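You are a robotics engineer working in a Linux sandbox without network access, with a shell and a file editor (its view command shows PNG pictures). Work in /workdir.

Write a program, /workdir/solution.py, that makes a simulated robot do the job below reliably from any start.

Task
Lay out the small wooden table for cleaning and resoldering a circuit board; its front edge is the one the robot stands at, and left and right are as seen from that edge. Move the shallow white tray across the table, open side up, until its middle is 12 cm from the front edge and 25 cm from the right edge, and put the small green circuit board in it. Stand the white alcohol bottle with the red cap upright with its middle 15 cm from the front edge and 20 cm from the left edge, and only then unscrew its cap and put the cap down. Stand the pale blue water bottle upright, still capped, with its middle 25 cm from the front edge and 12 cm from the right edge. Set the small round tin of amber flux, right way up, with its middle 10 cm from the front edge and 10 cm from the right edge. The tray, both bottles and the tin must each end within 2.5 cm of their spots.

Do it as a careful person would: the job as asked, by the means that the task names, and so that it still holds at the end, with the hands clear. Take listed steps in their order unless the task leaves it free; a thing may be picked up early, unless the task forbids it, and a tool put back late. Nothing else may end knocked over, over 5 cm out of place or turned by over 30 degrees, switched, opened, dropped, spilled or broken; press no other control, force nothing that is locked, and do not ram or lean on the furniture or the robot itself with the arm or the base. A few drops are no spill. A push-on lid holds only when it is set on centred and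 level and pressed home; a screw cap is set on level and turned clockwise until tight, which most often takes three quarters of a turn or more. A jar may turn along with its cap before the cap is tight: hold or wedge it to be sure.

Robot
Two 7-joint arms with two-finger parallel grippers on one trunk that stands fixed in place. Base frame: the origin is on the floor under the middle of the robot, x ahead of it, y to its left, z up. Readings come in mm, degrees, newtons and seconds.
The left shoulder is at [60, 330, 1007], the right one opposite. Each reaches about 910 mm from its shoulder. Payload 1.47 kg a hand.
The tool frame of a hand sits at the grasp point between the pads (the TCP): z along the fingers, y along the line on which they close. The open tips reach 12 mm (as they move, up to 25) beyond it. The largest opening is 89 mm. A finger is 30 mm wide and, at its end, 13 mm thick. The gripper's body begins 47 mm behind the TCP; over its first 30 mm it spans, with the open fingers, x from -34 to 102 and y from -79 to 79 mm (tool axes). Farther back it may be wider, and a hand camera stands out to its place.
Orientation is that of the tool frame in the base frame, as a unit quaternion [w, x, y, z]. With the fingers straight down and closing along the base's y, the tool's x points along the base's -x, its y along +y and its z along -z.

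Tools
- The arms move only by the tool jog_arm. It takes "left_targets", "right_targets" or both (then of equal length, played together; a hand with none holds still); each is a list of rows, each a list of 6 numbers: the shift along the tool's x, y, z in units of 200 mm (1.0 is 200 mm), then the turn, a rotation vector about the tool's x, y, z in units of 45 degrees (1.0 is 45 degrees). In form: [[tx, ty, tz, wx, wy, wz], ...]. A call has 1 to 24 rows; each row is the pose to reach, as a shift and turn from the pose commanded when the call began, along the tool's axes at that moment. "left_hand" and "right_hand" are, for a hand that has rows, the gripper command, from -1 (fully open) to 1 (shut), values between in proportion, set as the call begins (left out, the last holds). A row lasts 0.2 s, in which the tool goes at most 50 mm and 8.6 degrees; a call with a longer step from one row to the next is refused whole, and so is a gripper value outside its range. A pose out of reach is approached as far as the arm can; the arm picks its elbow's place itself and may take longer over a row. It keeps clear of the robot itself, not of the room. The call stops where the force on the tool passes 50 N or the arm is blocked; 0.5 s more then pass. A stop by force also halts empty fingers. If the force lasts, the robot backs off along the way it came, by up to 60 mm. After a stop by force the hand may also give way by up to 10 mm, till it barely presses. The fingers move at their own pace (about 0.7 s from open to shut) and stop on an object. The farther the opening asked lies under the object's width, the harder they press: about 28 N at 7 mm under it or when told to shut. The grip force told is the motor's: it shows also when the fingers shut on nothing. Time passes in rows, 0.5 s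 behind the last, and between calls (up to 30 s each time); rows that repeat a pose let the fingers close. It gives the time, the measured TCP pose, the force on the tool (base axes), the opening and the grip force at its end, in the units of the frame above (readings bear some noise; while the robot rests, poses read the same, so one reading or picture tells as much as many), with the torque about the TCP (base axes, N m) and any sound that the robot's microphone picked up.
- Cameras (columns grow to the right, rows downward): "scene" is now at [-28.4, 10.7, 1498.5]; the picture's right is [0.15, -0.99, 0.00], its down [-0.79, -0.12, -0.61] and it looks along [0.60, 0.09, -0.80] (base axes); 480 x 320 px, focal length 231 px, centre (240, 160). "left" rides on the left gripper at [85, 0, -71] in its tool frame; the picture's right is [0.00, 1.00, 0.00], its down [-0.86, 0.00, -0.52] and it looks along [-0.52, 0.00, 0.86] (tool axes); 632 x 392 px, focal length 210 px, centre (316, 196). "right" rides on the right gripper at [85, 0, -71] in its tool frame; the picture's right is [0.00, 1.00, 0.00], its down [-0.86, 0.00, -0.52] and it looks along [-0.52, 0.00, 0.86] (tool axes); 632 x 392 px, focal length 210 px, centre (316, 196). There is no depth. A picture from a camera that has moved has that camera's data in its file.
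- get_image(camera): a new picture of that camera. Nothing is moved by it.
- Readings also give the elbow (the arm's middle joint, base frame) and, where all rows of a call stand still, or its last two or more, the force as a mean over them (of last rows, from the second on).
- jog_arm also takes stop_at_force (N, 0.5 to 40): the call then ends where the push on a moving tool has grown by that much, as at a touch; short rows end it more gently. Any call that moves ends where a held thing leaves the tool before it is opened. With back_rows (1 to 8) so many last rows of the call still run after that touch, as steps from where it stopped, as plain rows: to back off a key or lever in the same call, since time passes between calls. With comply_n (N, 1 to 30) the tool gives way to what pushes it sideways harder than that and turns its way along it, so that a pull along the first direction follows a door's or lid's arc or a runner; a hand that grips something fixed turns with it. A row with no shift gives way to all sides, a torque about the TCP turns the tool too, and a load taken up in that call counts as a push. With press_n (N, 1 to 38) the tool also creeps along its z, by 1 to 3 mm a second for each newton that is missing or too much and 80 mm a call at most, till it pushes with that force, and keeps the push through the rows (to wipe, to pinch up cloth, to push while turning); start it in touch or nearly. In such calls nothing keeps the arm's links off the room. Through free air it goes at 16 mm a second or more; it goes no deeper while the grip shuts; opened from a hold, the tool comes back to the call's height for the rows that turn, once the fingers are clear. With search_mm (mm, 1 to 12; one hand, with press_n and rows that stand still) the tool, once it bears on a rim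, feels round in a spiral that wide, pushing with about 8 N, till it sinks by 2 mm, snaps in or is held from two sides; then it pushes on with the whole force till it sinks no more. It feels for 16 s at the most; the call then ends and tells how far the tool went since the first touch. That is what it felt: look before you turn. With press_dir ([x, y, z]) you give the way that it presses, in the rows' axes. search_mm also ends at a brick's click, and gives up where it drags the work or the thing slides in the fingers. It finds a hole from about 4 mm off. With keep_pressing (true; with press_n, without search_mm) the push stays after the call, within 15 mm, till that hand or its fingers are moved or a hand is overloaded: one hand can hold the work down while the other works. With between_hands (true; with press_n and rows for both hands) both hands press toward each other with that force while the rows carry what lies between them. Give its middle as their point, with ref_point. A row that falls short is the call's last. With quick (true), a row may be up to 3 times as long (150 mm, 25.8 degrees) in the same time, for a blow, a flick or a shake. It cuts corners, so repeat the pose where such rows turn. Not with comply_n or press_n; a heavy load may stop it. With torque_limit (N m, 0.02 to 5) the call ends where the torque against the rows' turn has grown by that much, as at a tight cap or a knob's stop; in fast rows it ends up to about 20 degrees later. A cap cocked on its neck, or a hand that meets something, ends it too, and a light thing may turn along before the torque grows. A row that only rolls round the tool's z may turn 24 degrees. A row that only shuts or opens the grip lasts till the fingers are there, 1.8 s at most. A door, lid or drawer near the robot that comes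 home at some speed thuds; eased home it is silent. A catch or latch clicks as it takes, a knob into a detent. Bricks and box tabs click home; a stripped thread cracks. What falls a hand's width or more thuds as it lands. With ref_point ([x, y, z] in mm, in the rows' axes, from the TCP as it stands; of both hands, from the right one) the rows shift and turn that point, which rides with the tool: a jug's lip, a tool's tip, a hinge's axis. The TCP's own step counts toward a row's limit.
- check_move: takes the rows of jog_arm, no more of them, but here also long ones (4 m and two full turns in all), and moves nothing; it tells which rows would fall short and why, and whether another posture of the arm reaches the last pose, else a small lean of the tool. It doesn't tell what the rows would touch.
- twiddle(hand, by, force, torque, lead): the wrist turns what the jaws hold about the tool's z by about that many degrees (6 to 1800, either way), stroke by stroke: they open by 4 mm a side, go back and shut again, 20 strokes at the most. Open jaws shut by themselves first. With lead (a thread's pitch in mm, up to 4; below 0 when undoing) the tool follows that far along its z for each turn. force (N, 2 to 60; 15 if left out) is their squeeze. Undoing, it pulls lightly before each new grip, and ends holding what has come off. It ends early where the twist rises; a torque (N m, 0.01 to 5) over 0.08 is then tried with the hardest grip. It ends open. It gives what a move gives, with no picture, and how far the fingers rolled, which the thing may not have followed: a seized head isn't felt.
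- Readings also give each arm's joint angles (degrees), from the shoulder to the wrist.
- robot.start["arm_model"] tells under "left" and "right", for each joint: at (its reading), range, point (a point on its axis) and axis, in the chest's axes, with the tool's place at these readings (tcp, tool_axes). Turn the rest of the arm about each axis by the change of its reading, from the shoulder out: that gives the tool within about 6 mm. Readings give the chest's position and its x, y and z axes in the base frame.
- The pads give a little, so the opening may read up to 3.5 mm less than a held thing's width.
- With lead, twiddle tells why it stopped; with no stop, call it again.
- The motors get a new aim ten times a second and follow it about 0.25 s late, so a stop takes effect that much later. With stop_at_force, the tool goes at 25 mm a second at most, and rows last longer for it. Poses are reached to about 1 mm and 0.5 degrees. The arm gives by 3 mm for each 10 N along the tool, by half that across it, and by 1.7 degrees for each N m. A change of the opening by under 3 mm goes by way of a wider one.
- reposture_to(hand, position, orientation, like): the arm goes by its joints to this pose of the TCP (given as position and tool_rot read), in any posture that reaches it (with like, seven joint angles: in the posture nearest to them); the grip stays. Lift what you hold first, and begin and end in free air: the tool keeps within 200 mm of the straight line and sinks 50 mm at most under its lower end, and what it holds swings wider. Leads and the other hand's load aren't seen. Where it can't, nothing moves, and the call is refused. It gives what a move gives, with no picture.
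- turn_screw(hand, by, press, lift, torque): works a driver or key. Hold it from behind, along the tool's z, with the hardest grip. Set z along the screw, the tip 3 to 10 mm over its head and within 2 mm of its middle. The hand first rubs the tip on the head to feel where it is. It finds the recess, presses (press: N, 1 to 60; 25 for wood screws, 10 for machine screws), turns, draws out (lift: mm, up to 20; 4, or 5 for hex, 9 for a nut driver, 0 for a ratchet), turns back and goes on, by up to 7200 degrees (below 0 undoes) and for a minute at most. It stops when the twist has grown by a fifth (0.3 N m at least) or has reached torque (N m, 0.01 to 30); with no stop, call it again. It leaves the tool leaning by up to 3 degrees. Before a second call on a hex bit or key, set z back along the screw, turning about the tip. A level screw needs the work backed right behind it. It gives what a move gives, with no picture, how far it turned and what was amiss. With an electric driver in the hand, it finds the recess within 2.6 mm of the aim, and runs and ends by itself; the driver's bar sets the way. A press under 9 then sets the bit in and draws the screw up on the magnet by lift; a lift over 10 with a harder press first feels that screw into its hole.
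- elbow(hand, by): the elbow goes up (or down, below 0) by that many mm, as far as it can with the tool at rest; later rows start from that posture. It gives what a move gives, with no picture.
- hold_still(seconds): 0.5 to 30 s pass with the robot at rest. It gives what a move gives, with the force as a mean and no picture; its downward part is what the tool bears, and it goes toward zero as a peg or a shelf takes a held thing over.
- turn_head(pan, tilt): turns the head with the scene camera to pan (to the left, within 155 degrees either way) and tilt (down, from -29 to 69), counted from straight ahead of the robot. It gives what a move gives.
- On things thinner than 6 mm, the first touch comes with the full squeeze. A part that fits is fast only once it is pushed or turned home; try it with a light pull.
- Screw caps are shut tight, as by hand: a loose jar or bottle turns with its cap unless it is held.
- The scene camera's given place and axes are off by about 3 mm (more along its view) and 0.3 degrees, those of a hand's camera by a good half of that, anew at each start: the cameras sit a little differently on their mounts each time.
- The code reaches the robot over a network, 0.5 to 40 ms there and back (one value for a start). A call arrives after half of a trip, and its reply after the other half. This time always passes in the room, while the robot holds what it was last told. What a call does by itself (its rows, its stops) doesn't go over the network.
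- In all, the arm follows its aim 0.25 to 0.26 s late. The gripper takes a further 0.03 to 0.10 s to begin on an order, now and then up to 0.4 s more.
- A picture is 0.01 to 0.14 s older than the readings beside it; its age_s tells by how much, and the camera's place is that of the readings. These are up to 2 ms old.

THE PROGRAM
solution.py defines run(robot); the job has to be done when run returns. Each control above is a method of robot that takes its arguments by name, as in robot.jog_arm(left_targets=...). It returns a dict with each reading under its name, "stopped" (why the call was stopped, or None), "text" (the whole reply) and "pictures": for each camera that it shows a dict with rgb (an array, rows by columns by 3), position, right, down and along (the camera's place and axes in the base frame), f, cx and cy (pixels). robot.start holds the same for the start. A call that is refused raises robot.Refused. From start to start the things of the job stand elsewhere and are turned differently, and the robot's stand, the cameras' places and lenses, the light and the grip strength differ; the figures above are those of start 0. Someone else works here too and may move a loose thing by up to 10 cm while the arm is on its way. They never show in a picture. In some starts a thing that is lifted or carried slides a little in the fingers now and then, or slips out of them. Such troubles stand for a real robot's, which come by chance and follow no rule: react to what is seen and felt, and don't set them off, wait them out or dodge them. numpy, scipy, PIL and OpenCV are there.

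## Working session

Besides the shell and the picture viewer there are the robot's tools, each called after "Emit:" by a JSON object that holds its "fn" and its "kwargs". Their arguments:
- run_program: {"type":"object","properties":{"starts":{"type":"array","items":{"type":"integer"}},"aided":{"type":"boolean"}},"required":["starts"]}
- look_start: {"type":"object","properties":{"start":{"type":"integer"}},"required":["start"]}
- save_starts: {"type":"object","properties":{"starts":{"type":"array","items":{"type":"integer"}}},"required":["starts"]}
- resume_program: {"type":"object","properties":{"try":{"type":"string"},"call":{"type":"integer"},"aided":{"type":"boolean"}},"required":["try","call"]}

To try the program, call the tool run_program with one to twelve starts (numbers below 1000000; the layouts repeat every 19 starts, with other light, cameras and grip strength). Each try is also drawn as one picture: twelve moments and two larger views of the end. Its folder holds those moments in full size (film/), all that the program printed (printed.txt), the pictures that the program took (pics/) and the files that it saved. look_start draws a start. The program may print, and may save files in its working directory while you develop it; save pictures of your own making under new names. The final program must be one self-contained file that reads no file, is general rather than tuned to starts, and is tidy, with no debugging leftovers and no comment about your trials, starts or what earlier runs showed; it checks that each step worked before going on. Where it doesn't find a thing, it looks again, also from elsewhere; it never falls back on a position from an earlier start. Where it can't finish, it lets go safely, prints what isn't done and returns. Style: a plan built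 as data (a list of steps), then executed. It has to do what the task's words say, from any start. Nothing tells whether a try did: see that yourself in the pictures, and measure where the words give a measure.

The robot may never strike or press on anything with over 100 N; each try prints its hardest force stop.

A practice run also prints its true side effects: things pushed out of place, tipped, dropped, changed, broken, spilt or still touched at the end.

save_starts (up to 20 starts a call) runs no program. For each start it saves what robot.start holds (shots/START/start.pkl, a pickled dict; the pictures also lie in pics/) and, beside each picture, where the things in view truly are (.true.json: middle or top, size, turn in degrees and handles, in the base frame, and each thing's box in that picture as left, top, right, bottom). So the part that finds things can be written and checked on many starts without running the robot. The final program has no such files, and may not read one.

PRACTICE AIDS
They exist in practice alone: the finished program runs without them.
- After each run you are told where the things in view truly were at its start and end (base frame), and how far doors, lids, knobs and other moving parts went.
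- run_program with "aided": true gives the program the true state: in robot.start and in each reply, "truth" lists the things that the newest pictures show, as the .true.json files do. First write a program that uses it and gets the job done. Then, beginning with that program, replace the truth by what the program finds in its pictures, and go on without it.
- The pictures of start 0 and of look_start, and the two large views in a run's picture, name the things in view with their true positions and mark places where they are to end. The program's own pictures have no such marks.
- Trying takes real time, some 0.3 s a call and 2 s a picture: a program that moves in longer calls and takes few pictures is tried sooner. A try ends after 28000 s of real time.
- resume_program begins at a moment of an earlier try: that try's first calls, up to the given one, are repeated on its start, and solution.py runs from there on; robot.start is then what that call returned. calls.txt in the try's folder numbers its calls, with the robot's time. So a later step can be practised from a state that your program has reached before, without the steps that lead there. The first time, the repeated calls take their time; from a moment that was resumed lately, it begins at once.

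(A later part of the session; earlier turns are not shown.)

```bash
cd /workdir; cat dev/parts/p3_things.py dev/parts/p5_plan.py
```

```text
# ---------------------------------------------------------------- the things

@dataclass(frozen=True)
class Place:
    """Where a thing is: its middle, its turn and how high its underside is over the table."""
    xy: np.ndarray
    yaw: float = 0.0
    lift: float = 0.0
    inside: tuple = ()      # the thing that it lies in, if any
    doubt: float = np.inf   # how far off it may be


@dataclass(frozen=True)
class Grip:
    """The ways in which a thing may be taken."""
    spans: tuple            # (the hand's azimuth against the thing's, the width it closes on, its cost)
    leans: tuple            # the best first
    floor: float            # the fingertips' height over the thing's underside; at 0 they slide on the table
    inset: float            # how far inside the pads' lowest corner the thing's middle line lies
    slack: float            # how much wider than the thing the fingers open
    squeeze: float = 12     # how much narrower than the thing they are told to close
    lift: float = 24        # how high it is carried
    shifts: tuple = (0,)    # how far off its middle it may be taken


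@dataclass(frozen=True)
class Mark:
    """The coloured part by which a thing is found: a rounded block between two heights."""
    colours: tuple          # its own, then what it may look like under glare
    half: tuple
    radius: float
    low: float
    high: float
    vagueness: float = 1


@dataclass(frozen=True)
class Kind:
    half: tuple             # half length and width of the core of its outline
    tiers: tuple            # (radius round that core, top), from the bottom up
    mark: Mark
    grip: Grip

    @property
    def is_round(self):
        return not any(self.half)

    @property
    def is_tall(self):
        return self.tiers[-1][1] > 50

    @property
    def reach(self):
        return np.hypot(*self.half) + self.tiers[0][0]

    def blocks(self, place):
        """Prisms that cover the thing with a safety margin."""
        side, over = (12, 12) if self.is_tall else (4, 1.5)
        return [prism(place.xy, TOP + place.lift + top + over, self.half, radius + side, place.yaw)
                for radius, top in self.tiers]

    def balls(self, place):
        """Balls that fill a bottle, to tell what it hides."""
        return np.array([(*place.xy, TOP + place.lift + z, radius)
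                         for z, radius in ((25, 34), (55, 34), (85, 34), (115, 34), (145, 20), (166, 18))])

    def underside(self, place):
        """Balls of no size that cover the thing's underside."""
        rim = outline(self.half, self.tiers[0][0])[0]
        points = np.vstack([rim[::2], rim[::6] / 2] if self.is_round else [rim * 1.03, rim[::4] / 2])
        return np.array([(*xy, TOP + place.lift, 0) for xy in place.xy + turned(points, place.yaw)])


def outline(half, radius):
    """Points round a circle or a rounded rectangle, and the outward direction at each."""
    if not any(half):
        normals = heading(np.arange(0, 360, 15.0))[:, :2]
        return radius * normals, normals
    count = 7 if max(half) < 100 else 20
    normals = np.repeat([[1.0, 0], [0, 1], [-1, 0], [0, -1]], count, axis=0)
    along = np.tile(np.linspace(-0.85, 0.85, count), 4)[:, None] * normals[:, ::-1]
    return (normals + along) * half + radius * normals, normals


def all_round(width):
    return tuple((turn, width, 0) for turn in range(0, 360, 15))


BOTTLE_TIERS = ((35, 130), (30, 145), (18, 175))
BY_THE_CAP = Grip(all_round(35), (0, 15, 30, 45, 60), floor=156, inset=10, slack=32, lift=20)
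BY_THE_NECK = replace(BY_THE_CAP, spans=all_round(26), floor=158)
BY_THE_BODY = Grip(all_round(69), (85, 75, 65), floor=62, inset=17, slack=20)
ON_THE_CAP = Grip(all_round(35), (0,), floor=160, inset=0, slack=20)
CAP_IN_HAND = replace(ON_THE_CAP, floor=1)

KINDS = {
    "tray": Kind((52, 34.5), ((3, 16),), Mark(("pale",), (52, 34.5), 3, 0, 16),
                 Grip(((0, 75, 0), (180, 75, 0)), (0, 15, 30, 45, -15, -30), floor=5.5, inset=12, slack=14,
                      shifts=(0, -15, 15, -30, 30))),
    "board": Kind((30, 21), ((0, 3),), Mark(("green", "not wood"), (30, 21), 0, 0, 1),
                  Grip(((90, 60, 0), (270, 60, 0), (0, 42, 20), (180, 42, 20)), (15, 25, -15), floor=0, inset=2,
                       slack=11, squeeze=3, lift=30)),
    "tin": Kind((0, 0), ((25, 14),), Mark(("amber", "not wood"), (0, 0), 24, 12, 14),
                Grip(all_round(50), (0, 15, 30, 45, -15, -30), floor=2.5, inset=8, slack=22, lift=26)),
    "alcohol bottle": Kind((0, 0), BOTTLE_TIERS, Mark(("red",), (0, 0), 17.5, 159, 175), BY_THE_CAP),
    "water bottle": Kind((0, 0), BOTTLE_TIERS, Mark(("blue",), (0, 0), 17.5, 159, 175), BY_THE_CAP),
    "cap": Kind((0, 0), ((17.5, 16),), Mark(("red",), (0, 0), 17.5, 0, 16),
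                Grip(all_round(35), (0, 15, 30, 45), floor=2.5, inset=8, slack=22)),
}
OPEN_BOTTLE = Kind((0, 0), BOTTLE_TIERS, Mark(("white",), (0, 0), 33, 22, 138, vagueness=2), BY_THE_NECK)
TABLE_MARK = Mark(("wood",), tuple(TABLE_SIZE / 2), 0, 0, 0)
TRAY_FLOOR = 3.0
CEILING = TOP + 187


@dataclass(frozen=True)
class Hold:
    """One way of holding a thing."""
    side: str
    grip: Grip
    turn: float
    width: float
    lean: float
    shift: float

    @property
    def opening(self):
        return min(self.width + self.grip.slack, FULL_OPENING)

    def pose(self, place):
        """The hand's pose when it holds the thing at this place."""
        pose = np.array([*place.xy, TOP + place.lift + self.grip.floor, place.yaw + self.turn, self.lean])
        axes, sign = tool_axes(pose), np.sign(self.lean)
        corner = np.array([-14 * sign, 0, tip_reach(self.width)])
        offset = self.shift * heading(pose[3]) - axes @ (corner + self.grip.inset * np.array([sign, 0, -1]))
        return shifted(pose, [offset[0], offset[1], -axes[2] @ corner])


class Scene:
    """What is known of the table and the things on it."""

    def __init__(self, table):
        self.table = table
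        self.kinds = dict(KINDS)
        self.places = {}
        self.cells = table.grid(5, inset=15)
        self.is_cluttered = np.zeros(self.cells.shape[:2], bool)
        self.clutter = []

    def blocks(self, *without):
        """Prisms over everything on the table but the things named."""
        return self.clutter + [block for name, place in self.places.items() if name not in without
                               for block in self.kinds[name].blocks(place)]

    def board_in_tray(self):
        if not {"board", "tray"} <= self.places.keys():
            return False
        board, tray = self.places["board"], self.places["tray"]
        corners = board.xy + turned(np.array(list(product((-30, 30), (-21, 21)))), board.yaw)
        room = np.add((55, 37.5), min(np.hypot(board.doubt, tray.doubt), 8))
        return bool((np.abs(turned(corners - tray.xy, -tray.yaw)) < room).all())

    def note_cap(self, bottle, is_on):
        self.kinds[bottle] = KINDS[bottle] if is_on else OPEN_BOTTLE
        self.places.pop("cap", None)

    def riders(self, name):
        """The thing and what goes along with it."""
        return (name, "board") if name == "tray" and self.board_in_tray() else (name,)


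# ---------------------------------------------------------------- planning the arms' ways

STANDOFF = 60
STROKE = 130
SWIVELS = (0, 50, -50, 100, -100)


@dataclass(frozen=True)
class Approach:
    """A hold, and the pose and posture over the table from which the hand comes down to it."""
    hold: Hold
    hover: np.ndarray
    posture: np.ndarray


class Roadmap:
    """A grid of places over the table and of azimuths of the hand, with the cheapest way from each to a goal."""
    STEP, TURN, COST_PER_MM = 20, 15, 0.08

    def __init__(self, table, goal, azimuth):
        self.table, self.goal = table, goal
        uv = table.to_own(goal)
        self.lines = [at + self.STEP * np.arange(-((at - 15) // self.STEP), (size - 15 - at) // self.STEP + 1)
                      for at, size in zip(uv, TABLE_SIZE)]
        self.places = table.to_base(np.stack(np.meshgrid(*self.lines, indexing="ij"), -1))
        self.azimuths = azimuth + np.arange(0, 360, self.TURN)
        self.nodes = np.arange(self.places[..., 0].size * len(self.azimuths)).reshape(*self.places.shape[:2], -1)
        self.costs = self.next = None

    def around(self, xy, azimuth):
        """The nodes next to a place and an azimuth, and how far each is from them."""
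        gaps = [np.abs(line - at) for line, at in zip(self.lines, self.table.to_own(xy))]
        gaps.append(np.abs(wrap(self.azimuths - azimuth)))
        near = [np.argsort(gap)[:2] for gap in gaps]
        spans = np.meshgrid(*(gap[some] for gap, some in zip(gaps, near)), indexing="ij")
        return self.nodes[np.ix_(*near)].ravel(), np.linalg.norm(spans, axis=0).ravel()

    def solve(self, tolls, prices):
        """Works the ways out from the extra cost per mm at each node and that of ending at each azimuth."""
        tolls, sink = tolls.ravel(), self.nodes.size
        ends = self.nodes.reshape(-1, len(self.azimuths))[self.around(self.goal, 0)[0][0] // len(self.azimuths)]
        edges = [(np.full_like(ends, sink), ends, 1 + prices / self.COST_PER_MM)]
        padded = np.pad(self.nodes, ((1, 1), (1, 1), (0, 0)), constant_values=-1)
        for move in product((-1, 0, 1), repeat=3):
            there = np.roll(padded, move, (0, 1, 2))[1:-1, 1:-1].ravel()
            here = np.flatnonzero(there >= 0)
            length = np.linalg.norm(np.multiply(move, (self.STEP, self.STEP, self.TURN))) + 0.1
            edges.append((here, there[here], length * (1 + tolls[here] + tolls[there[here]])))
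        here, there, cost = map(np.concatenate, zip(*edges))
        usable = np.isfinite(cost)
        graph = csr_matrix((cost[usable], (here[usable], there[usable])), shape=(sink + 1, sink + 1))
        self.costs, self.next = dijkstra(graph, indices=sink, return_predecessors=True)

    def entry(self, xy, azimuth):
        nodes, gaps = self.around(xy, azimuth)
        costs = self.costs[nodes] + 2 * gaps
        return nodes[costs.argmin()], costs.min()

    def cost(self, xy, azimuth):
        """What the way from here costs over a free straight one."""
        return (self.entry(xy, azimuth)[1] - distance(xy, self.goal)) * self.COST_PER_MM

    def way(self, xy, azimuth):
        """Rows of (x, y, azimuth) along the smoothed way from here to the goal, or None."""
        node, cost = self.entry(xy, azimuth)
        if np.isinf(cost):
            return None
        rows = [(*xy, azimuth)]
        while node != self.nodes.size:
            i, j, k = np.unravel_index(node, self.nodes.shape)
            rows.append((*self.places[i, j], rows[-1][2] + wrap(self.azimuths[k] - rows[-1][2])))
            node = self.next[node]
        rows = np.pad(rows, ((4, 4), (0, 0)), "reflect", reflect_type="odd")
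        return gaussian_filter1d(rows, 1.0, axis=0)[4:-4]


class Planner:
    """Finds holds and ways that keep hands, arms and loads off everything else."""

    def __init__(self, arms, scene):
        self.arms, self.scene = arms, scene
        self.failed = []

    def room(self, side, path, opening, blocks, other):
        """For each posture, how much room is to spare; `other` are the balls of the other arm."""
        table = self.scene.table
        balls = np.array([self.arms[side].balls(joints, opening) for joints in path])
        return np.minimum.reduce([clearance(balls, blocks + table.walls()),
                                  clearance(balls[:, FINGER_BALLS:], [table.block(TOP + 4)]),
                                  clearance(balls[:, :-2], ROBOT_TRUNK),
                                  gap_between(balls, other) - 10])

    def jog(self, side, joints, corners, opening, blocks, other):
        """The posture after a jog through the corners, or None if it can't be done freely."""
        path = self.arms[side].follow(joints, subdivide(corners))
        if path is not None and self.room(side, path, opening, blocks, other).min() > 0:
            return path[-1]
        return None

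    def climb(self, side, joints, pose, opening, blocks, other):
        """The corners of a way back from a thing and up over the bottles, and the posture there."""
        back = backed_off(pose, STANDOFF)
        balls = hand_at(back, opening)
        rise = max(CEILING + 22 - (balls[:, 2] - balls[:, 3]).min(), 0)
        inward = heading(bearing(self.arms[side].shoulder - back[:3]))
        for slant in (0, 50, 100, -50):
            hover = shifted(back, rise * UP + slant * inward)
            posture = self.jog(side, joints, [pose, back, hover], opening, blocks, other)
            if posture is not None:
                return [back, hover], posture
        return None

    def approaches(self, hold, place, blocks, other, swivels=SWIVELS):
        """The ways down to a hold, with the elbow in one place after another."""
        pose = hold.pose(place)
        for swivel in swivels:
            joints = self.arms[hold.side].posture(pose, swivel)
            way = joints is not None and self.climb(hold.side, joints, pose, hold.opening, blocks, other)
            if way:
                yield Approach(hold, way[0][-1], way[1])

    def reach(self, hold, place, joints, pose, blocks, other):
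        """The posture at a hold when the hand comes from this pose, or None."""
        target = hold.pose(place)
        corners = [facing(pose, target[3]), backed_off(target, STANDOFF), target]
        return self.jog(hold.side, joints, corners, hold.opening, blocks, other)

    def holds(self, grip, place, blocks, sides=SIDES):
        """The holds for which the hand has room at a place, each with its cost, the cheapest first."""
        found = []
        for side, lean, shift in product(sides, grip.leans, grip.shifts):
            for turn, width, cost in grip.spans:
                hold = Hold(side, grip, turn, width, lean, shift)
                if self.failed.count(hold) < 2 and (grip.floor or self.tips_on_table(hold, place)):
                    cost += 0.6 * abs(lean - grip.leans[0]) + 10 * (lean < 0) + 0.6 * abs(shift)
                    found.append((hold, cost + 25 * self.failed.count(hold)))
        costs = self.awkwardness([(hold, place) for hold, _ in found], blocks)
        return sorted(((hold, cost + more) for (hold, cost), more in zip(found, costs) if np.isfinite(more)),
                      key=lambda pair: pair[1])

    def tips_on_table(self, hold, place):
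        across = heading(place.yaw + hold.turn + 90)[:2] * (hold.opening / 2 + 2)
        return self.scene.table.inset(np.array([place.xy + across, place.xy - across])).min() > 0

    def awkwardness(self, cases, blocks):
        """A cost for each (hold, place): infinite where the open hand has no room or the arm no reach."""
        costs = np.full(len(cases), np.inf)
        poses = np.array([hold.pose(place) for hold, place in cases])
        for side, opening in {(hold.side, hold.opening) for hold, _ in cases}:
            some = np.flatnonzero([(hold.side, hold.opening) == (side, opening) for hold, _ in cases])
            spare = clearance(hand_at(poses[some], opening), blocks + self.scene.table.walls())
            costs[some] = np.where(spare > 0, self.arms[side].strain(poses[some]) + 1.5 * np.clip(14 - spare, 0, None),
                                   np.inf)
        return costs

    def roadmap(self, name, hold, goal, without):
        """The cheapest ways from all over the table to the goal, for a thing in this hold."""
        scene, kind = self.scene, self.scene.kinds[name]
        blocks, beside_goal = scene.blocks(*without), scene.blocks(*without, *goal.inside)
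        wanted = goal.yaw + 90 - hold.turn if goal.inside else scene.places[name].yaw
        roads = Roadmap(scene.table, goal.xy, wanted + hold.turn)
        ends = [replace(goal, yaw=azimuth - hold.turn) for azimuth in roads.azimuths]
        offsets = np.array([hold.pose(Place(np.zeros(2), end.yaw, hold.grip.lift)) for end in ends])
        soles = np.array([kind.underside(Place(np.zeros(2), end.yaw)) for end in ends])
        poses = np.pad(roads.places, ((0, 0), (0, 0), (0, 3)))[:, :, None] + offsets
        shadows = np.pad(roads.places, ((0, 0), (0, 0), (0, 2)))[:, :, None, None] + soles
        spare = np.minimum(clearance(hand_at(poses, hold.width)[..., FINGER_BALLS - 6:, :], blocks),
                           clearance(shadows + (0, 0, hold.grip.lift, 0), blocks))
        hazard = np.clip(12 - clearance(shadows, beside_goal), 0, 20)
        hazard += np.clip(kind.reach + 10 - scene.table.inset(roads.places), 0, None)[..., None]
        tolls = (0.05 * hazard * (4 if kind.is_tall else 1) + 0.05 * np.clip(15 - spare, 0, None)
                 + 0.01 * self.arms[hold.side].strain(poses))
        tolls[spare < 0] = np.inf
        askew = np.abs(wrap(roads.azimuths - roads.azimuths[0], 180))
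        prices = self.awkwardness([(hold, end) for end in ends], beside_goal)
        prices += np.where(askew > 1, np.inf if goal.inside else 0 if kind.is_round else askew, 0)
        prices[clearance(soles + (*goal.xy, 0, 0), beside_goal) < 0] = np.inf
        roads.solve(tolls, prices)
        return roads

    def carry(self, name, hold, roads, goal, joints, without, other):
        """The poses of a way along the roadmap that the whole arm can go, or None."""
        start = self.scene.places[name]
        blocks, beside_goal = self.scene.blocks(*without), self.scene.blocks(*without, *goal.inside)
        way = roads.way(start.xy, start.yaw + hold.turn)
        if way is None:
            return None
        poses = [hold.pose(Place(np.array([x, y]), azimuth - hold.turn, hold.grip.lift)) for x, y, azimuth in way]
        end = raised(poses[-1], goal.lift - hold.grip.lift)
        over = self.jog(hold.side, joints, [hold.pose(start), *poses], hold.width, blocks, other)
        down = None if over is None else self.jog(hold.side, over, [poses[-1], end], hold.width, beside_goal, other)
        return poses if down is not None and self.climb(hold.side, down, end, hold.opening, beside_goal, other) else None

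    def transfer(self, name, goal, idle, ignoring=(), tries=30):
        """The best approach for taking a thing to a goal, or None; `idle` are the balls of the resting arms."""
        kind, start = self.scene.kinds[name], self.scene.places[name]
        without = self.scene.riders(name) + ignoring
        blocks, maps, best, least = self.scene.blocks(*without), {}, None, np.inf
        for hold, cost in self.holds(kind.grip, start, blocks):
            if cost + 12 > least or not tries:
                break
            family = replace(hold, turn=0)
            if family not in maps:
                maps[family] = self.roadmap(name, hold, goal, without)
            cost += maps[family].cost(start.xy, start.yaw + hold.turn)
            if cost + 5 >= least:
                continue
            tries, other = tries - 1, idle[OTHER[hold.side]]
            for way in islice(self.approaches(hold, start, blocks, other), 3):
                joints = self.reach(hold, start, way.posture, way.hover, blocks, other)
                if joints is not None and self.carry(name, hold, maps[family], goal, joints, without, other):
                    best, least = way, cost
                    break
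        return best

    def unscrewing(self, name, idle, ignoring=()):
        """The approaches of the hand that steadies a bottle and of the one that turns its cap, or None."""
        place, blocks = self.scene.places[name], self.scene.blocks(name, *ignoring)
        turns = {side: sorted((hold for hold, _ in self.holds(ON_THE_CAP, place, blocks, [side])),
                              key=lambda hold: abs(self.arms[side].twist(hold.pose(place)) + STROKE / 2))
                 for side in SIDES}
        steadies = [hold for hold, _ in self.holds(BY_THE_BODY, place, blocks) if turns[OTHER[hold.side]]]
        for swivel, steady in product(SWIVELS, steadies[:40]):
            side = OTHER[steady.side]
            for way in self.approaches(steady, place, blocks, idle[side], [swivel]):
                joints = self.reach(steady, place, way.posture, way.hover, blocks, idle[side])
                if joints is None:
                    continue
                other = self.arms[steady.side].balls(joints, steady.width)
                for hold in turns[side][:4]:
                    sweep = np.array([shifted(hold.pose(place), [0, 0, 0, turn]) for turn in range(-20, STROKE + 30, 20)])
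                    if gap_between(hand_at(sweep, hold.opening), other).min() > 10:
                        for second in self.approaches(hold, place, blocks, other):
                            return way, second
        return None

    def cap_way(self, hold, joints, pose, spots, other):
        """A spot for the cap just lifted off its bottle and the corners of the way there, or None."""
        blocks = self.scene.blocks("cap")
        inward = -np.sign(self.arms[hold.side].twist(pose))
        for spot, turn in product(islice(spots, 25), (0, 45 * inward, 90 * inward, -45 * inward, 135 * inward)):
            end = replace(hold, turn=pose[3] + turn).pose(spot)
            corners = [pose, raised(end, pose[2] - end[2]), raised(end, hold.grip.lift), end]
            down = self.jog(hold.side, joints, corners, hold.width, blocks, other)
            if down is not None and self.climb(hold.side, down, end, hold.opening, blocks, other):
                return spot, corners[1:3]
        return None

    def free_spots(self, name, keep_clear):
        """Spots with room for a thing and a hand, the nearest first and none close to another."""
        scene, reach = self.scene, self.scene.kinds[name].reach
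        spots = scene.table.grid(20, reach + 45).reshape(-1, 2)
        balls = np.pad(spots, ((0, 0), (0, 2)))[:, None] + (0, 0, TOP, reach)
        room = clearance(balls, scene.blocks(*scene.riders(name)) + keep_clear)
        costs = np.linalg.norm(spots - scene.places[name].xy, axis=1) + 5 * np.clip(65 - room, 0, None)
        chosen = []
        for spot in spots[room > 20][np.argsort(costs[room > 20])]:
            if all(distance(spot, other) > 55 for other in chosen):
                chosen.append(spot)
                yield Place(spot)

    def route(self, side, start, end, opening, other):
        """Postures through which the arm gets from one to another above the bottles, or None."""
        arm, ceiling = self.arms[side], [self.scene.table.block(CEILING)]
        least = min(self.room(side, [start, end], opening, ceiling, other).min() - 2, 0)

        def lack(vias):
            stops = [start, *vias, end]
            path = np.vstack([np.linspace(a, b, int(np.abs(b - a).max() / 5) + 2) for a, b in zip(stops, stops[1:])])
            sags = [TOP + 150 - arm.forward(joints)[0][2] for joints in path[::3]]
            return np.linalg.norm(np.clip([*(least - self.room(side, path, opening, ceiling, other)), *sags], 0, None))

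        chance = np.random.default_rng(0)
        for count, rounds in ((0, 0), (1, 120), (2, 250)):
            straight = vias = np.linspace(start, end, count + 2)[1:-1]
            lacking = lack(vias)
            for _ in range(rounds if lacking else 0):
                others = vias + 0.15 * (straight - vias) + chance.normal(0, 7, vias.shape)
                others = np.clip(others, arm.range[:, 0] + 12, arm.range[:, 1] - 12)
                if (less := lack(others)) < lacking:
                    vias, lacking = others, less
                if not lacking:
                    break
            if not lacking:
                return [*vias, end]
        return None

    def rest_pose(self, side):
        """Beside the table, out of the other arm's way, with the camera on the table."""
        shoulder, outward = self.arms[side].shoulder, 1 if side == "left" else -1
        toward = bearing(self.scene.table.middle - shoulder[:2])
        return np.array([*(shoulder + 330 * heading(toward + 55 * outward))[:2], TOP + 400, toward + 10 * outward, 35])

    def lookout(self, side, swing=0):
        """High over the table, with the camera looking down on all of it."""
        shoulder = self.arms[side].shoulder
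        toward = bearing(self.scene.table.middle - shoulder[:2]) + swing
        radius = np.clip(distance(self.scene.table.middle, shoulder) - 70, 400, 600)
        return np.array([*(shoulder + radius * heading(toward))[:2], TOP + 380, toward, 35])
```

```bash
cd /workdir; cat dev/parts/p6_job.py
```

```text
# ---------------------------------------------------------------- driving the robot

class Setback(Exception):
    """Something went otherwise than planned; the table has to be looked at anew."""


def quaternion(axes):
    x, y, z, w = Rotation.from_matrix(axes).as_quat()
    return [float(w), float(x), float(y), float(z)]


class Body:
    """The robot's controls and its newest readings."""

    def __init__(self, robot):
        self.robot, self.now = robot, robot.start
        self.arms = {side: Arm(robot.start, side) for side in SIDES}

    def call(self, control, **arguments):
        try:
            self.now = getattr(self.robot, control)(**arguments)
        except self.robot.Refused as refusal:
            raise Setback(f"{control} was refused: {refusal}") from refusal
        return self.now

    def picture(self, camera):
        return self.robot.get_image(camera=camera)["pictures"][camera]

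    def frame(self, side):
        w, x, y, z = self.now[f"{side}_tool_rot"]
        return np.array(self.now[f"{side}_position"], float), Rotation.from_quat([x, y, z, w]).as_matrix()

    def pose(self, side):
        position, axes = self.frame(side)
        azimuth = bearing(axes[:, 1]) + 90
        return np.array([*position, azimuth, np.degrees(np.arctan2(axes[:, 2] @ heading(azimuth), -axes[2, 2]))])

    def joints(self, side):
        return np.array(self.now[f"{side}_joint angles"], float)

    def opening(self, side):
        return float(np.clip(self.now[f"{side}_gripper_width"], 0, FULL_OPENING))

    def balls(self, side):
        links = self.arms[side].balls(self.joints(side), self.opening(side))
        hand = placed(hand_balls(self.opening(side)), *self.frame(side))
        return np.vstack([hand, links[len(hand):]])

    def screens(self):
        """Balls over all parts of the robot that may get in a camera's way."""
        palm = np.array([(22, y, -56, 10) for y in range(-48, 49, 8)], float)
        parts = []
        for side, arm in self.arms.items():
            balls = self.balls(side)
            parts += [balls, placed(palm, *self.frame(side)), np.linspace(balls[-1], [*arm.shoulder, 80], 4)]
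        return np.vstack(parts)

    def is_holding(self, side, width):
        return abs(self.opening(side) - width) < 4.5 and self.now[f"{side}_grasp_force"] > 1.2

    def jog(self, side, corners, step, **options):
        """Goes along the corners; tells why it was stopped, if it was."""
        poses = subdivide([facing(self.pose(side), corners[0][3]), *corners], step, 7)
        for first in range(0, len(poses), 24):
            position, axes = self.frame(side)
            some = poses[first:first + 24]
            turns = Rotation.from_matrix(axes.T @ tool_axes(some)).as_rotvec(degrees=True)
            rows = np.hstack([(some[:, :3] - position) @ axes / 200, turns / 45])
            stopped = self.call("jog_arm", **{f"{side}_targets": rows.tolist()}, **options)["stopped"]
            if stopped:
                return stopped
            if np.linalg.norm(self.frame(side)[0] - some[-1, :3]) > 20:
                raise Setback(f"the {side} arm fell short")
        return None

    def move(self, side, corners, step=35, precision=8.0):
        """Goes along the corners through free air, and makes up for what it ends off the last one."""
        for way in (corners, corners[-1:]):
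            stopped = self.jog(side, way, step)
            if stopped:
                raise Setback(f"the {side} arm was {stopped}")
            if np.linalg.norm(self.frame(side)[0] - corners[-1][:3]) < precision:
                break

    def feel(self, side, pose, force=3):
        """Goes slowly to a pose; tells whether something stopped it on the way."""
        return bool(self.jog(side, [pose], 20, stop_at_force=force))

    def grip(self, side, opening, rows=1, **options):
        command = float(np.clip(1 - 2 * opening / FULL_OPENING, -1, 1))
        self.call("jog_arm", **{f"{side}_targets": [[0.0] * 6] * rows, f"{side}_hand": command}, **options)

    def scrape(self, side, opening):
        """Closes the fingers while their tips slide on the table."""
        press = {"press_n": 4, "press_dir": (-UP @ self.frame(side)[1]).tolist()}
        self.call("jog_arm", **{f"{side}_targets": [[0.0] * 6] * 3}, **press)
        self.grip(side, opening, rows=5, **press)

    def swing(self, side, posture, pose=None, splits=2):
        """Goes by the joints to a posture, in halves if the whole way is refused."""
        position, axes = self.arms[side].forward(posture)[:2] if pose is None else (pose[:3], tool_axes(pose))
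        try:
            stopped = self.call("reposture_to", hand=side, position=position.tolist(), orientation=quaternion(axes),
                                like=posture.tolist())["stopped"]
        except Setback:
            if not splits:
                raise
            self.swing(side, (self.joints(side) + posture) / 2, None, splits - 1)
            self.swing(side, posture, pose, splits - 1)
        else:
            if stopped:
                raise Setback(f"the {side} arm was {stopped}")


# ---------------------------------------------------------------- doing the work

CAMERAS = ("scene", "left", "right")
TOLERANCE = 12


class Worker:
    """The skills that the steps of the plan are made of."""

    def __init__(self, robot, goals):
        self.body = Body(robot)
        self.goals = goals
        self.seen = set()
        views = self.first_views()
        self.settle_on(views)
        self.visit(self.sides()[0], self.planner.lookout(self.sides()[0]))
        closer = self.views(*CAMERAS)
        self.settle_on(views + closer)
        observe(views, self.scene, overview=True)
        self.seen = observe(closer, self.scene, overview=True)

    def spot(self, name):
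        return self.scene.table.to_base(self.goals[name])

    def sides(self):
        """The arm that is nearer to the work first."""
        return sorted(SIDES, key=lambda side: distance(self.body.arms[side].shoulder, self.spot("tray")))

    # ---- looking

    def first_views(self):
        """Pictures that show the table; the head looks round if those of the start don't."""
        body = self.body
        views = [View(picture, body.screens()) for picture in body.robot.start["pictures"].values()]
        for pan in (0, -45, 45, -90, 90):
            if find_table(views):
                break
            body.call("turn_head", pan=pan, tilt=50)
            views = [View(body.picture("scene"), body.screens())]
        return views

    def settle_on(self, views):
        table = find_table(views)
        if table is None:
            raise Setback("the table is not to be seen")
        self.scene = Scene(table)
        self.planner = Planner(self.body.arms, self.scene)

    def views(self, *cameras):
        return [View(self.body.picture(camera), self.body.screens(), self.scene.table) for camera in cameras]

    def look(self, *cameras, overview=False):
        """Tells which things these cameras show now."""
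        shown = observe(self.views(*cameras), self.scene, overview)
        self.seen |= shown
        return shown

    def survey(self, names):
        """Looks over the table from one lookout after another; tells whether the things named were seen."""
        for side, swing in product(self.sides(), (0, 18, -18)):
            try:
                self.visit(side, self.planner.lookout(side, swing))
            except Setback as setback:
                print(f"looking round: {setback}")
            self.look(*CAMERAS, overview=True)
            if self.knows(names):
                return True
        return False

    def knows(self, names):
        """Whether the things named were seen since they were last disturbed, and all others at some time."""
        return names <= self.seen and KINDS.keys() - {"cap"} <= self.scene.places.keys()

    def sight(self, name, *cameras):
        """Looks, and makes sure that a thing is still as it was where the hand is headed."""
        before, kind = self.scene.places[name], self.scene.kinds[name]
        is_shown = name in self.look(*cameras) and self.scene.kinds[name] is kind
        after = self.scene.places[name]
        if not is_shown or distance(before.xy, after.xy) > 15 or abs(before.yaw - after.yaw) > 20:
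            raise Setback(f"the {name} is not where it was")

    # ---- getting about

    def withdraw(self, side):
        """Takes the hand back from whatever it is at and up over the bottles."""
        body = self.body
        pose, hand = body.pose(side), placed(hand_balls(body.opening(side)), *body.frame(side))
        if (hand[:, 2] - hand[:, 3]).min() < CEILING + 5:
            blocks = [block for block in self.scene.blocks() if clearance(hand, [block]) > 2]
            way = self.planner.climb(side, body.joints(side), pose, body.opening(side), blocks, body.balls(OTHER[side]))
            back = backed_off(pose, STANDOFF)
            body.move(side, way[0] if way else [back, raised(back, max(CEILING + 60 - back[2], 0))], step=30)

    def travel(self, side, posture, pose):
        body = self.body
        if posture is None:
            raise Setback(f"the {side} arm can't reach there")
        if np.abs(body.joints(side) - posture).max() < 4:
            return
        self.withdraw(side)
        stops = self.planner.route(side, body.joints(side), posture, body.opening(side), body.balls(OTHER[side]))
        if stops is None:
            raise Setback(f"there is no free way for the {side} arm")
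        for via in stops[:-1]:
            body.swing(side, via)
        body.swing(side, posture, pose)

    def is_resting(self, side):
        return np.linalg.norm((self.body.pose(side) - self.planner.rest_pose(side))[:3]) < 15

    def rest(self, side):
        if not self.is_resting(side):
            pose = self.planner.rest_pose(side)
            self.travel(side, self.body.arms[side].posture(pose), pose)

    def visit(self, side, pose):
        self.rest(OTHER[side])
        self.travel(side, self.body.arms[side].posture(pose), pose)

    def resting(self):
        """The balls of each arm at its rest."""
        return {side: arm.balls(arm.posture(self.planner.rest_pose(side)), FULL_OPENING)
                for side, arm in self.body.arms.items()}

    # ---- taking and letting go

    def come_near(self, name, way):
        """Brings the open hand close to a thing, looking as it goes; gives the posture it will hold it in."""
        body, hold, side = self.body, way.hold, way.hold.side
        self.travel(side, way.posture, way.hover)
        body.grip(side, hold.opening)
        self.aim(name, hold, OTHER[side], "scene", side)
        body.move(side, [backed_off(hold.pose(self.scene.places[name]), STANDOFF)])
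        return self.aim(name, hold, "scene", side)

    def aim(self, name, hold, *cameras):
        """Looks at a thing, and gives the posture in which the hand will get to it from where it is."""
        body, scene, side = self.body, self.scene, hold.side
        self.sight(name, *cameras)
        joints = self.planner.reach(hold, scene.places[name], body.joints(side), body.pose(side),
                                    scene.blocks(*scene.riders(name)), body.balls(OTHER[side]))
        if joints is None:
            self.planner.failed.append(hold)
            raise Setback(f"there is no room to take the {name}")
        return joints

    def close_in(self, name, hold):
        """Brings the open fingers round a thing, gently over the last stretch."""
        body, side, target = self.body, hold.side, hold.pose(self.scene.places[name])
        on_table = hold.grip.floor == 0
        body.move(side, [backed_off(target, 45 if hold.grip is BY_THE_BODY else 22)], step=20, precision=2.5)
        touched = body.feel(side, backed_off(target, -8 if on_table else 0))
        if touched and body.pose(side)[2] - target[2] > 3 or np.linalg.norm((body.pose(side) - target)[:2]) > 6:
            self.planner.failed.append(hold)
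            raise Setback(f"the fingers met something on their way to the {name}")

    def take(self, name, hold):
        self.close_in(name, hold)
        close = self.body.scrape if hold.grip.floor == 0 else self.body.grip
        close(hold.side, hold.width - hold.grip.squeeze)
        if not self.body.is_holding(hold.side, hold.width):
            self.planner.failed.append(hold)
            raise Setback(f"the fingers did not get the {name}")

    def bear(self, name, hold, corners, step):
        """Carries a thing along the corners, and makes sure that it is still held."""
        self.body.move(hold.side, corners, step, precision=3)
        if not self.body.is_holding(hold.side, hold.width):
            raise Setback(f"the {name} slipped out of the fingers")

    def let_go(self, hold):
        """Sets down whatever is held, opens the fingers and takes the hand away."""
        body, side = self.body, hold.side
        pose, standing = body.pose(side), hold.pose(Place(np.zeros(2)))[2]
        if abs(body.opening(side) - hold.width) < 4.5 and pose[2] > standing + 4:
            body.feel(side, raised(pose, standing - 5 - pose[2]))
        if body.opening(side) < hold.opening - 3:
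            body.grip(side, hold.opening)
        self.withdraw(side)

    # ---- whole actions

    def transfer(self, name, way, goal):
        """Picks a thing up, carries it low over the table and sets it down at the goal."""
        body, scene, hold, side = self.body, self.scene, way.hold, way.hold.side
        self.rest(OTHER[side])
        try:
            joints = self.come_near(name, way)
            if distance(scene.places[name].xy, goal.xy) < TOLERANCE:
                return
            riders = scene.riders(name)
            roads = self.planner.roadmap(name, hold, goal, riders)
            poses = self.planner.carry(name, hold, roads, goal, joints, riders, body.balls(OTHER[side]))
            if poses is None:
                self.planner.failed.append(hold)
                raise Setback(f"there is no free way for the {name}")
            self.take(name, hold)
            self.carry(name, hold, poses, goal)
        finally:
            scene.places.update({thing: replace(place, lift=0.0) for thing, place in scene.places.items()})
            self.let_go(hold)
        self.seen -= set(riders)
        self.look("scene", side)

    def carry(self, name, hold, poses, goal):
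        """Takes the thing held along the poses to its goal, and back again if it can't be put there after all."""
        scene, kind = self.scene, self.scene.kinds[name]
        step = 16 if kind.is_tall else 24
        way = [poses[0], *resample(poses, step - 1, 6.5)]
        self.bear(name, hold, way[:1], step=10)
        self.bear(name, hold, way[1:], step)
        start = {rider: scene.places[rider] for rider in scene.riders(name)}
        turn = 0.0 if kind.is_round else poses[-1][3] - poses[0][3]
        for rider, place in start.items():
            scene.places[rider] = Place(goal.xy + turned(place.xy - start[name].xy, turn), place.yaw + turn, hold.grip.lift)
        if not self.line_up(name, hold, goal):
            self.bear(name, hold, way[-2::-1], step)
            scene.places.update(start)
            raise Setback(f"the place for the {name} is not as it was")

    def line_up(self, name, hold, goal):
        """Sees how the thing sits in the fingers and brings it right over its goal; tells whether that is free."""
        scene = self.scene
        self.look("scene", hold.side)
        held, turn = scene.places[name], 0.0
        blocks = scene.blocks(*scene.riders(name), *goal.inside)
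        if goal.inside:
            goal = scene.places[goal.inside[0]]
            turn = wrap(goal.yaw - held.yaw, 90)
        end = Place(goal.xy, held.yaw + turn, doubt=held.doubt + 1)
        if distance(held.xy, end.xy) > 30 or clearance(scene.kinds[name].underside(end), blocks) < -10:
            return False
        if distance(held.xy, end.xy) > 2.5 or abs(turn) > 3:
            self.bear(name, hold, [shifted(self.body.pose(hold.side), [*(end.xy - held.xy), 0, turn])], step=10)
        scene.places[name] = end
        return True

    def unscrew(self, name, steadying, turning):
        """One hand steadies the bottle while the other takes its cap off and puts that down."""
        hold = turning.hold
        self.rest(hold.side)
        try:
            self.come_near(name, steadying)
            self.take(name, steadying.hold)
            try:
                self.come_near(name, turning)
                self.close_in(name, hold)
                self.scene.note_cap(name, is_on=False)
                self.twist_off(hold)
                hold = replace(hold, grip=CAP_IN_HAND)
                self.put_cap_down(name, hold)
            finally:
                self.let_go(hold)
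                self.rest(hold.side)
        finally:
            self.let_go(steadying.hold)
        self.seen -= {name, "cap"}
        self.look(*CAMERAS)

    def twist_off(self, hold):
        """Turns the cap by as much as the wrist can at ease, again and again, until it lifts off."""
        body, side = self.body, hold.side
        start = body.pose(side)
        for squeeze in (30, 30, 30, 40, 50, 60, 60, 60, 60):
            firmly = {"torque": 2} if squeeze > 40 else {}
            body.call("twiddle", hand=side, by=-STROKE, force=squeeze, lead=-3, **firmly)
            if body.is_holding(side, hold.width):
                if not body.feel(side, raised(body.pose(side), 25), force=6):
                    return
                body.grip(side, hold.opening)
            body.move(side, [raised(start, body.pose(side)[2] - start[2])])
        raise Setback("the cap did not come off")

    def put_cap_down(self, name, hold):
        body, scene, side = self.body, self.scene, hold.side
        scene.places["cap"] = scene.places[name]
        way = self.planner.cap_way(hold, body.joints(side), body.pose(side), self.spare_spots("cap"),
                                   body.balls(OTHER[side]))
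        if way is None:
            raise Setback("there is no room for the cap")
        scene.places["cap"] = way[0]
        self.bear("cap", hold, way[1], step=30)

    def spare_spots(self, name, *keep_clear):
        """Free spots for a thing that leave every other thing's goal free, and the places given."""
        goals = [prism(self.spot(other), 3000, radius=KINDS[other].reach) for other in self.goals if other != name]
        return self.planner.free_spots(name, goals + [prism(xy, 3000, radius=70) for xy in keep_clear])

    def set_aside(self, name, *keep_clear):
        """Moves a thing to a spare spot; tells whether there was a way to."""
        idle = self.resting()
        for spot in islice(self.spare_spots(name, *keep_clear), 8):
            way = self.planner.transfer(name, spot, idle, tries=8)
            if way:
                self.transfer(name, way, spot)
                return True
        return False

    def make_room(self, name, goal, is_possible):
        """Moves aside a thing without which the work on the one named is possible."""
        places, ends = self.scene.places, (self.scene.places[name].xy, goal)
        others = [other for other in places
                  if other not in self.scene.riders(name) and self.scene.kinds[other] is not OPEN_BOTTLE]
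        others.sort(key=lambda other: min(distance(places[other].xy, end) for end in ends))
        return any(is_possible(self.scene.riders(other)) and self.set_aside(other, *ends) for other in others)

    def bring(self, name, goal):
        """Takes a thing to its goal or, where that can't be done at once, a step toward it."""
        idle = self.resting()
        way = self.planner.transfer(name, goal, idle)
        if way:
            self.transfer(name, way, goal)
        elif not (self.make_room(name, goal.xy, lambda gone: self.planner.transfer(name, goal, idle, gone, tries=10))
                  or self.set_aside(name, self.scene.places[name].xy)):
            raise Setback(f"there is no way to move the {name}")

    def uncap(self, name):
        idle = self.resting()
        ways = self.planner.unscrewing(name, idle)
        if ways:
            self.unscrew(name, *ways)
        elif not self.make_room(name, self.scene.places[name].xy,
                                lambda gone: self.planner.unscrewing(name, idle, gone)):
            raise Setback(f"there is no way to hold the {name}")

    def stand_back(self):
        """Looks at everything anew, takes both hands away, and looks once more."""
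        self.seen = set()
        self.survey(KINDS.keys())
        for side in SIDES:
            self.rest(side)
        self.look(*CAMERAS)


# ---------------------------------------------------------------- the plan

@dataclass(frozen=True)
class SetOut:
    """A thing is to stand with its middle so far from the table's left and front edges."""
    name: str
    from_left: float
    from_front: float

    @property
    def things(self):
        return {self.name}

    def __str__(self):
        return f"set the {self.name} on its spot"

    def is_done(self, worker):
        return distance(worker.scene.places[self.name].xy, worker.spot(self.name)) < TOLERANCE

    def attempt(self, worker):
        worker.bring(self.name, Place(worker.spot(self.name)))


@dataclass(frozen=True)
class PutInTray:
    name: str

    @property
    def things(self):
        return {self.name, "tray"}

    def __str__(self):
        return f"put the {self.name} in the tray"

    def is_done(self, worker):
        return worker.scene.board_in_tray()

    def attempt(self, worker):
        worker.bring(self.name, replace(worker.scene.places["tray"], lift=TRAY_FLOOR, inside=("tray",)))


@dataclass(frozen=True)
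class Uncap:
    name: str

    @property
    def things(self):
        return {self.name, "cap"}

    def __str__(self):
        return f"unscrew the cap of the {self.name} and put it down"

    def is_done(self, worker):
        return worker.scene.kinds[self.name] is OPEN_BOTTLE

    def attempt(self, worker):
        worker.uncap(self.name)


@dataclass(frozen=True)
class StandBack:
    things = frozenset()

    def __str__(self):
        return "take the hands clear"

    def is_done(self, worker):
        return all(worker.is_resting(side) for side in SIDES)

    def attempt(self, worker):
        worker.stand_back()


PLAN = [
    SetOut("tray", from_left=TABLE_SIZE[0] - 250, from_front=120),
    PutInTray("board"),
    SetOut("alcohol bottle", from_left=200, from_front=150),
    Uncap("alcohol bottle"),
    SetOut("water bottle", from_left=TABLE_SIZE[0] - 120, from_front=250),
    SetOut("tin", from_left=TABLE_SIZE[0] - 100, from_front=100),
    StandBack(),
]
ATTEMPTS = 10


def undone(worker):
    """The steps that are not seen to be done."""
    return [step for step in PLAN if not (step.things <= worker.seen and step.is_done(worker))]


def next_step(worker, attempts):
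    """The first step to be done, passing over those that were given up and those that build on them."""
    stuck = set()
    for step in undone(worker):
        if attempts[step] < ATTEMPTS and not stuck & step.things:
            return step
        stuck |= step.things
    return None


def execute(worker):
    attempts = Counter()
    while step := next_step(worker, attempts):
        if step.things and not worker.knows(step.things):
            if not worker.survey(step.things):
                print(f"{step}: not everything is to be seen")
                attempts[step] += ATTEMPTS // 2
            continue
        attempts[step] += 1
        try:
            step.attempt(worker)
        except Setback as setback:
            print(f"{step}: {setback}")
            worker.seen = set()


def run(robot):
    goals = {step.name: (step.from_left, step.from_front) for step in PLAN if isinstance(step, SetOut)}
    try:
        worker = Worker(robot, goals)
    except Setback as setback:
        print(f"nothing is done: {setback}")
        return
    execute(worker)
    for step in undone(worker):
        print(f"not done: {step}")
    if not undone(worker):
        print("the table is laid out")
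```

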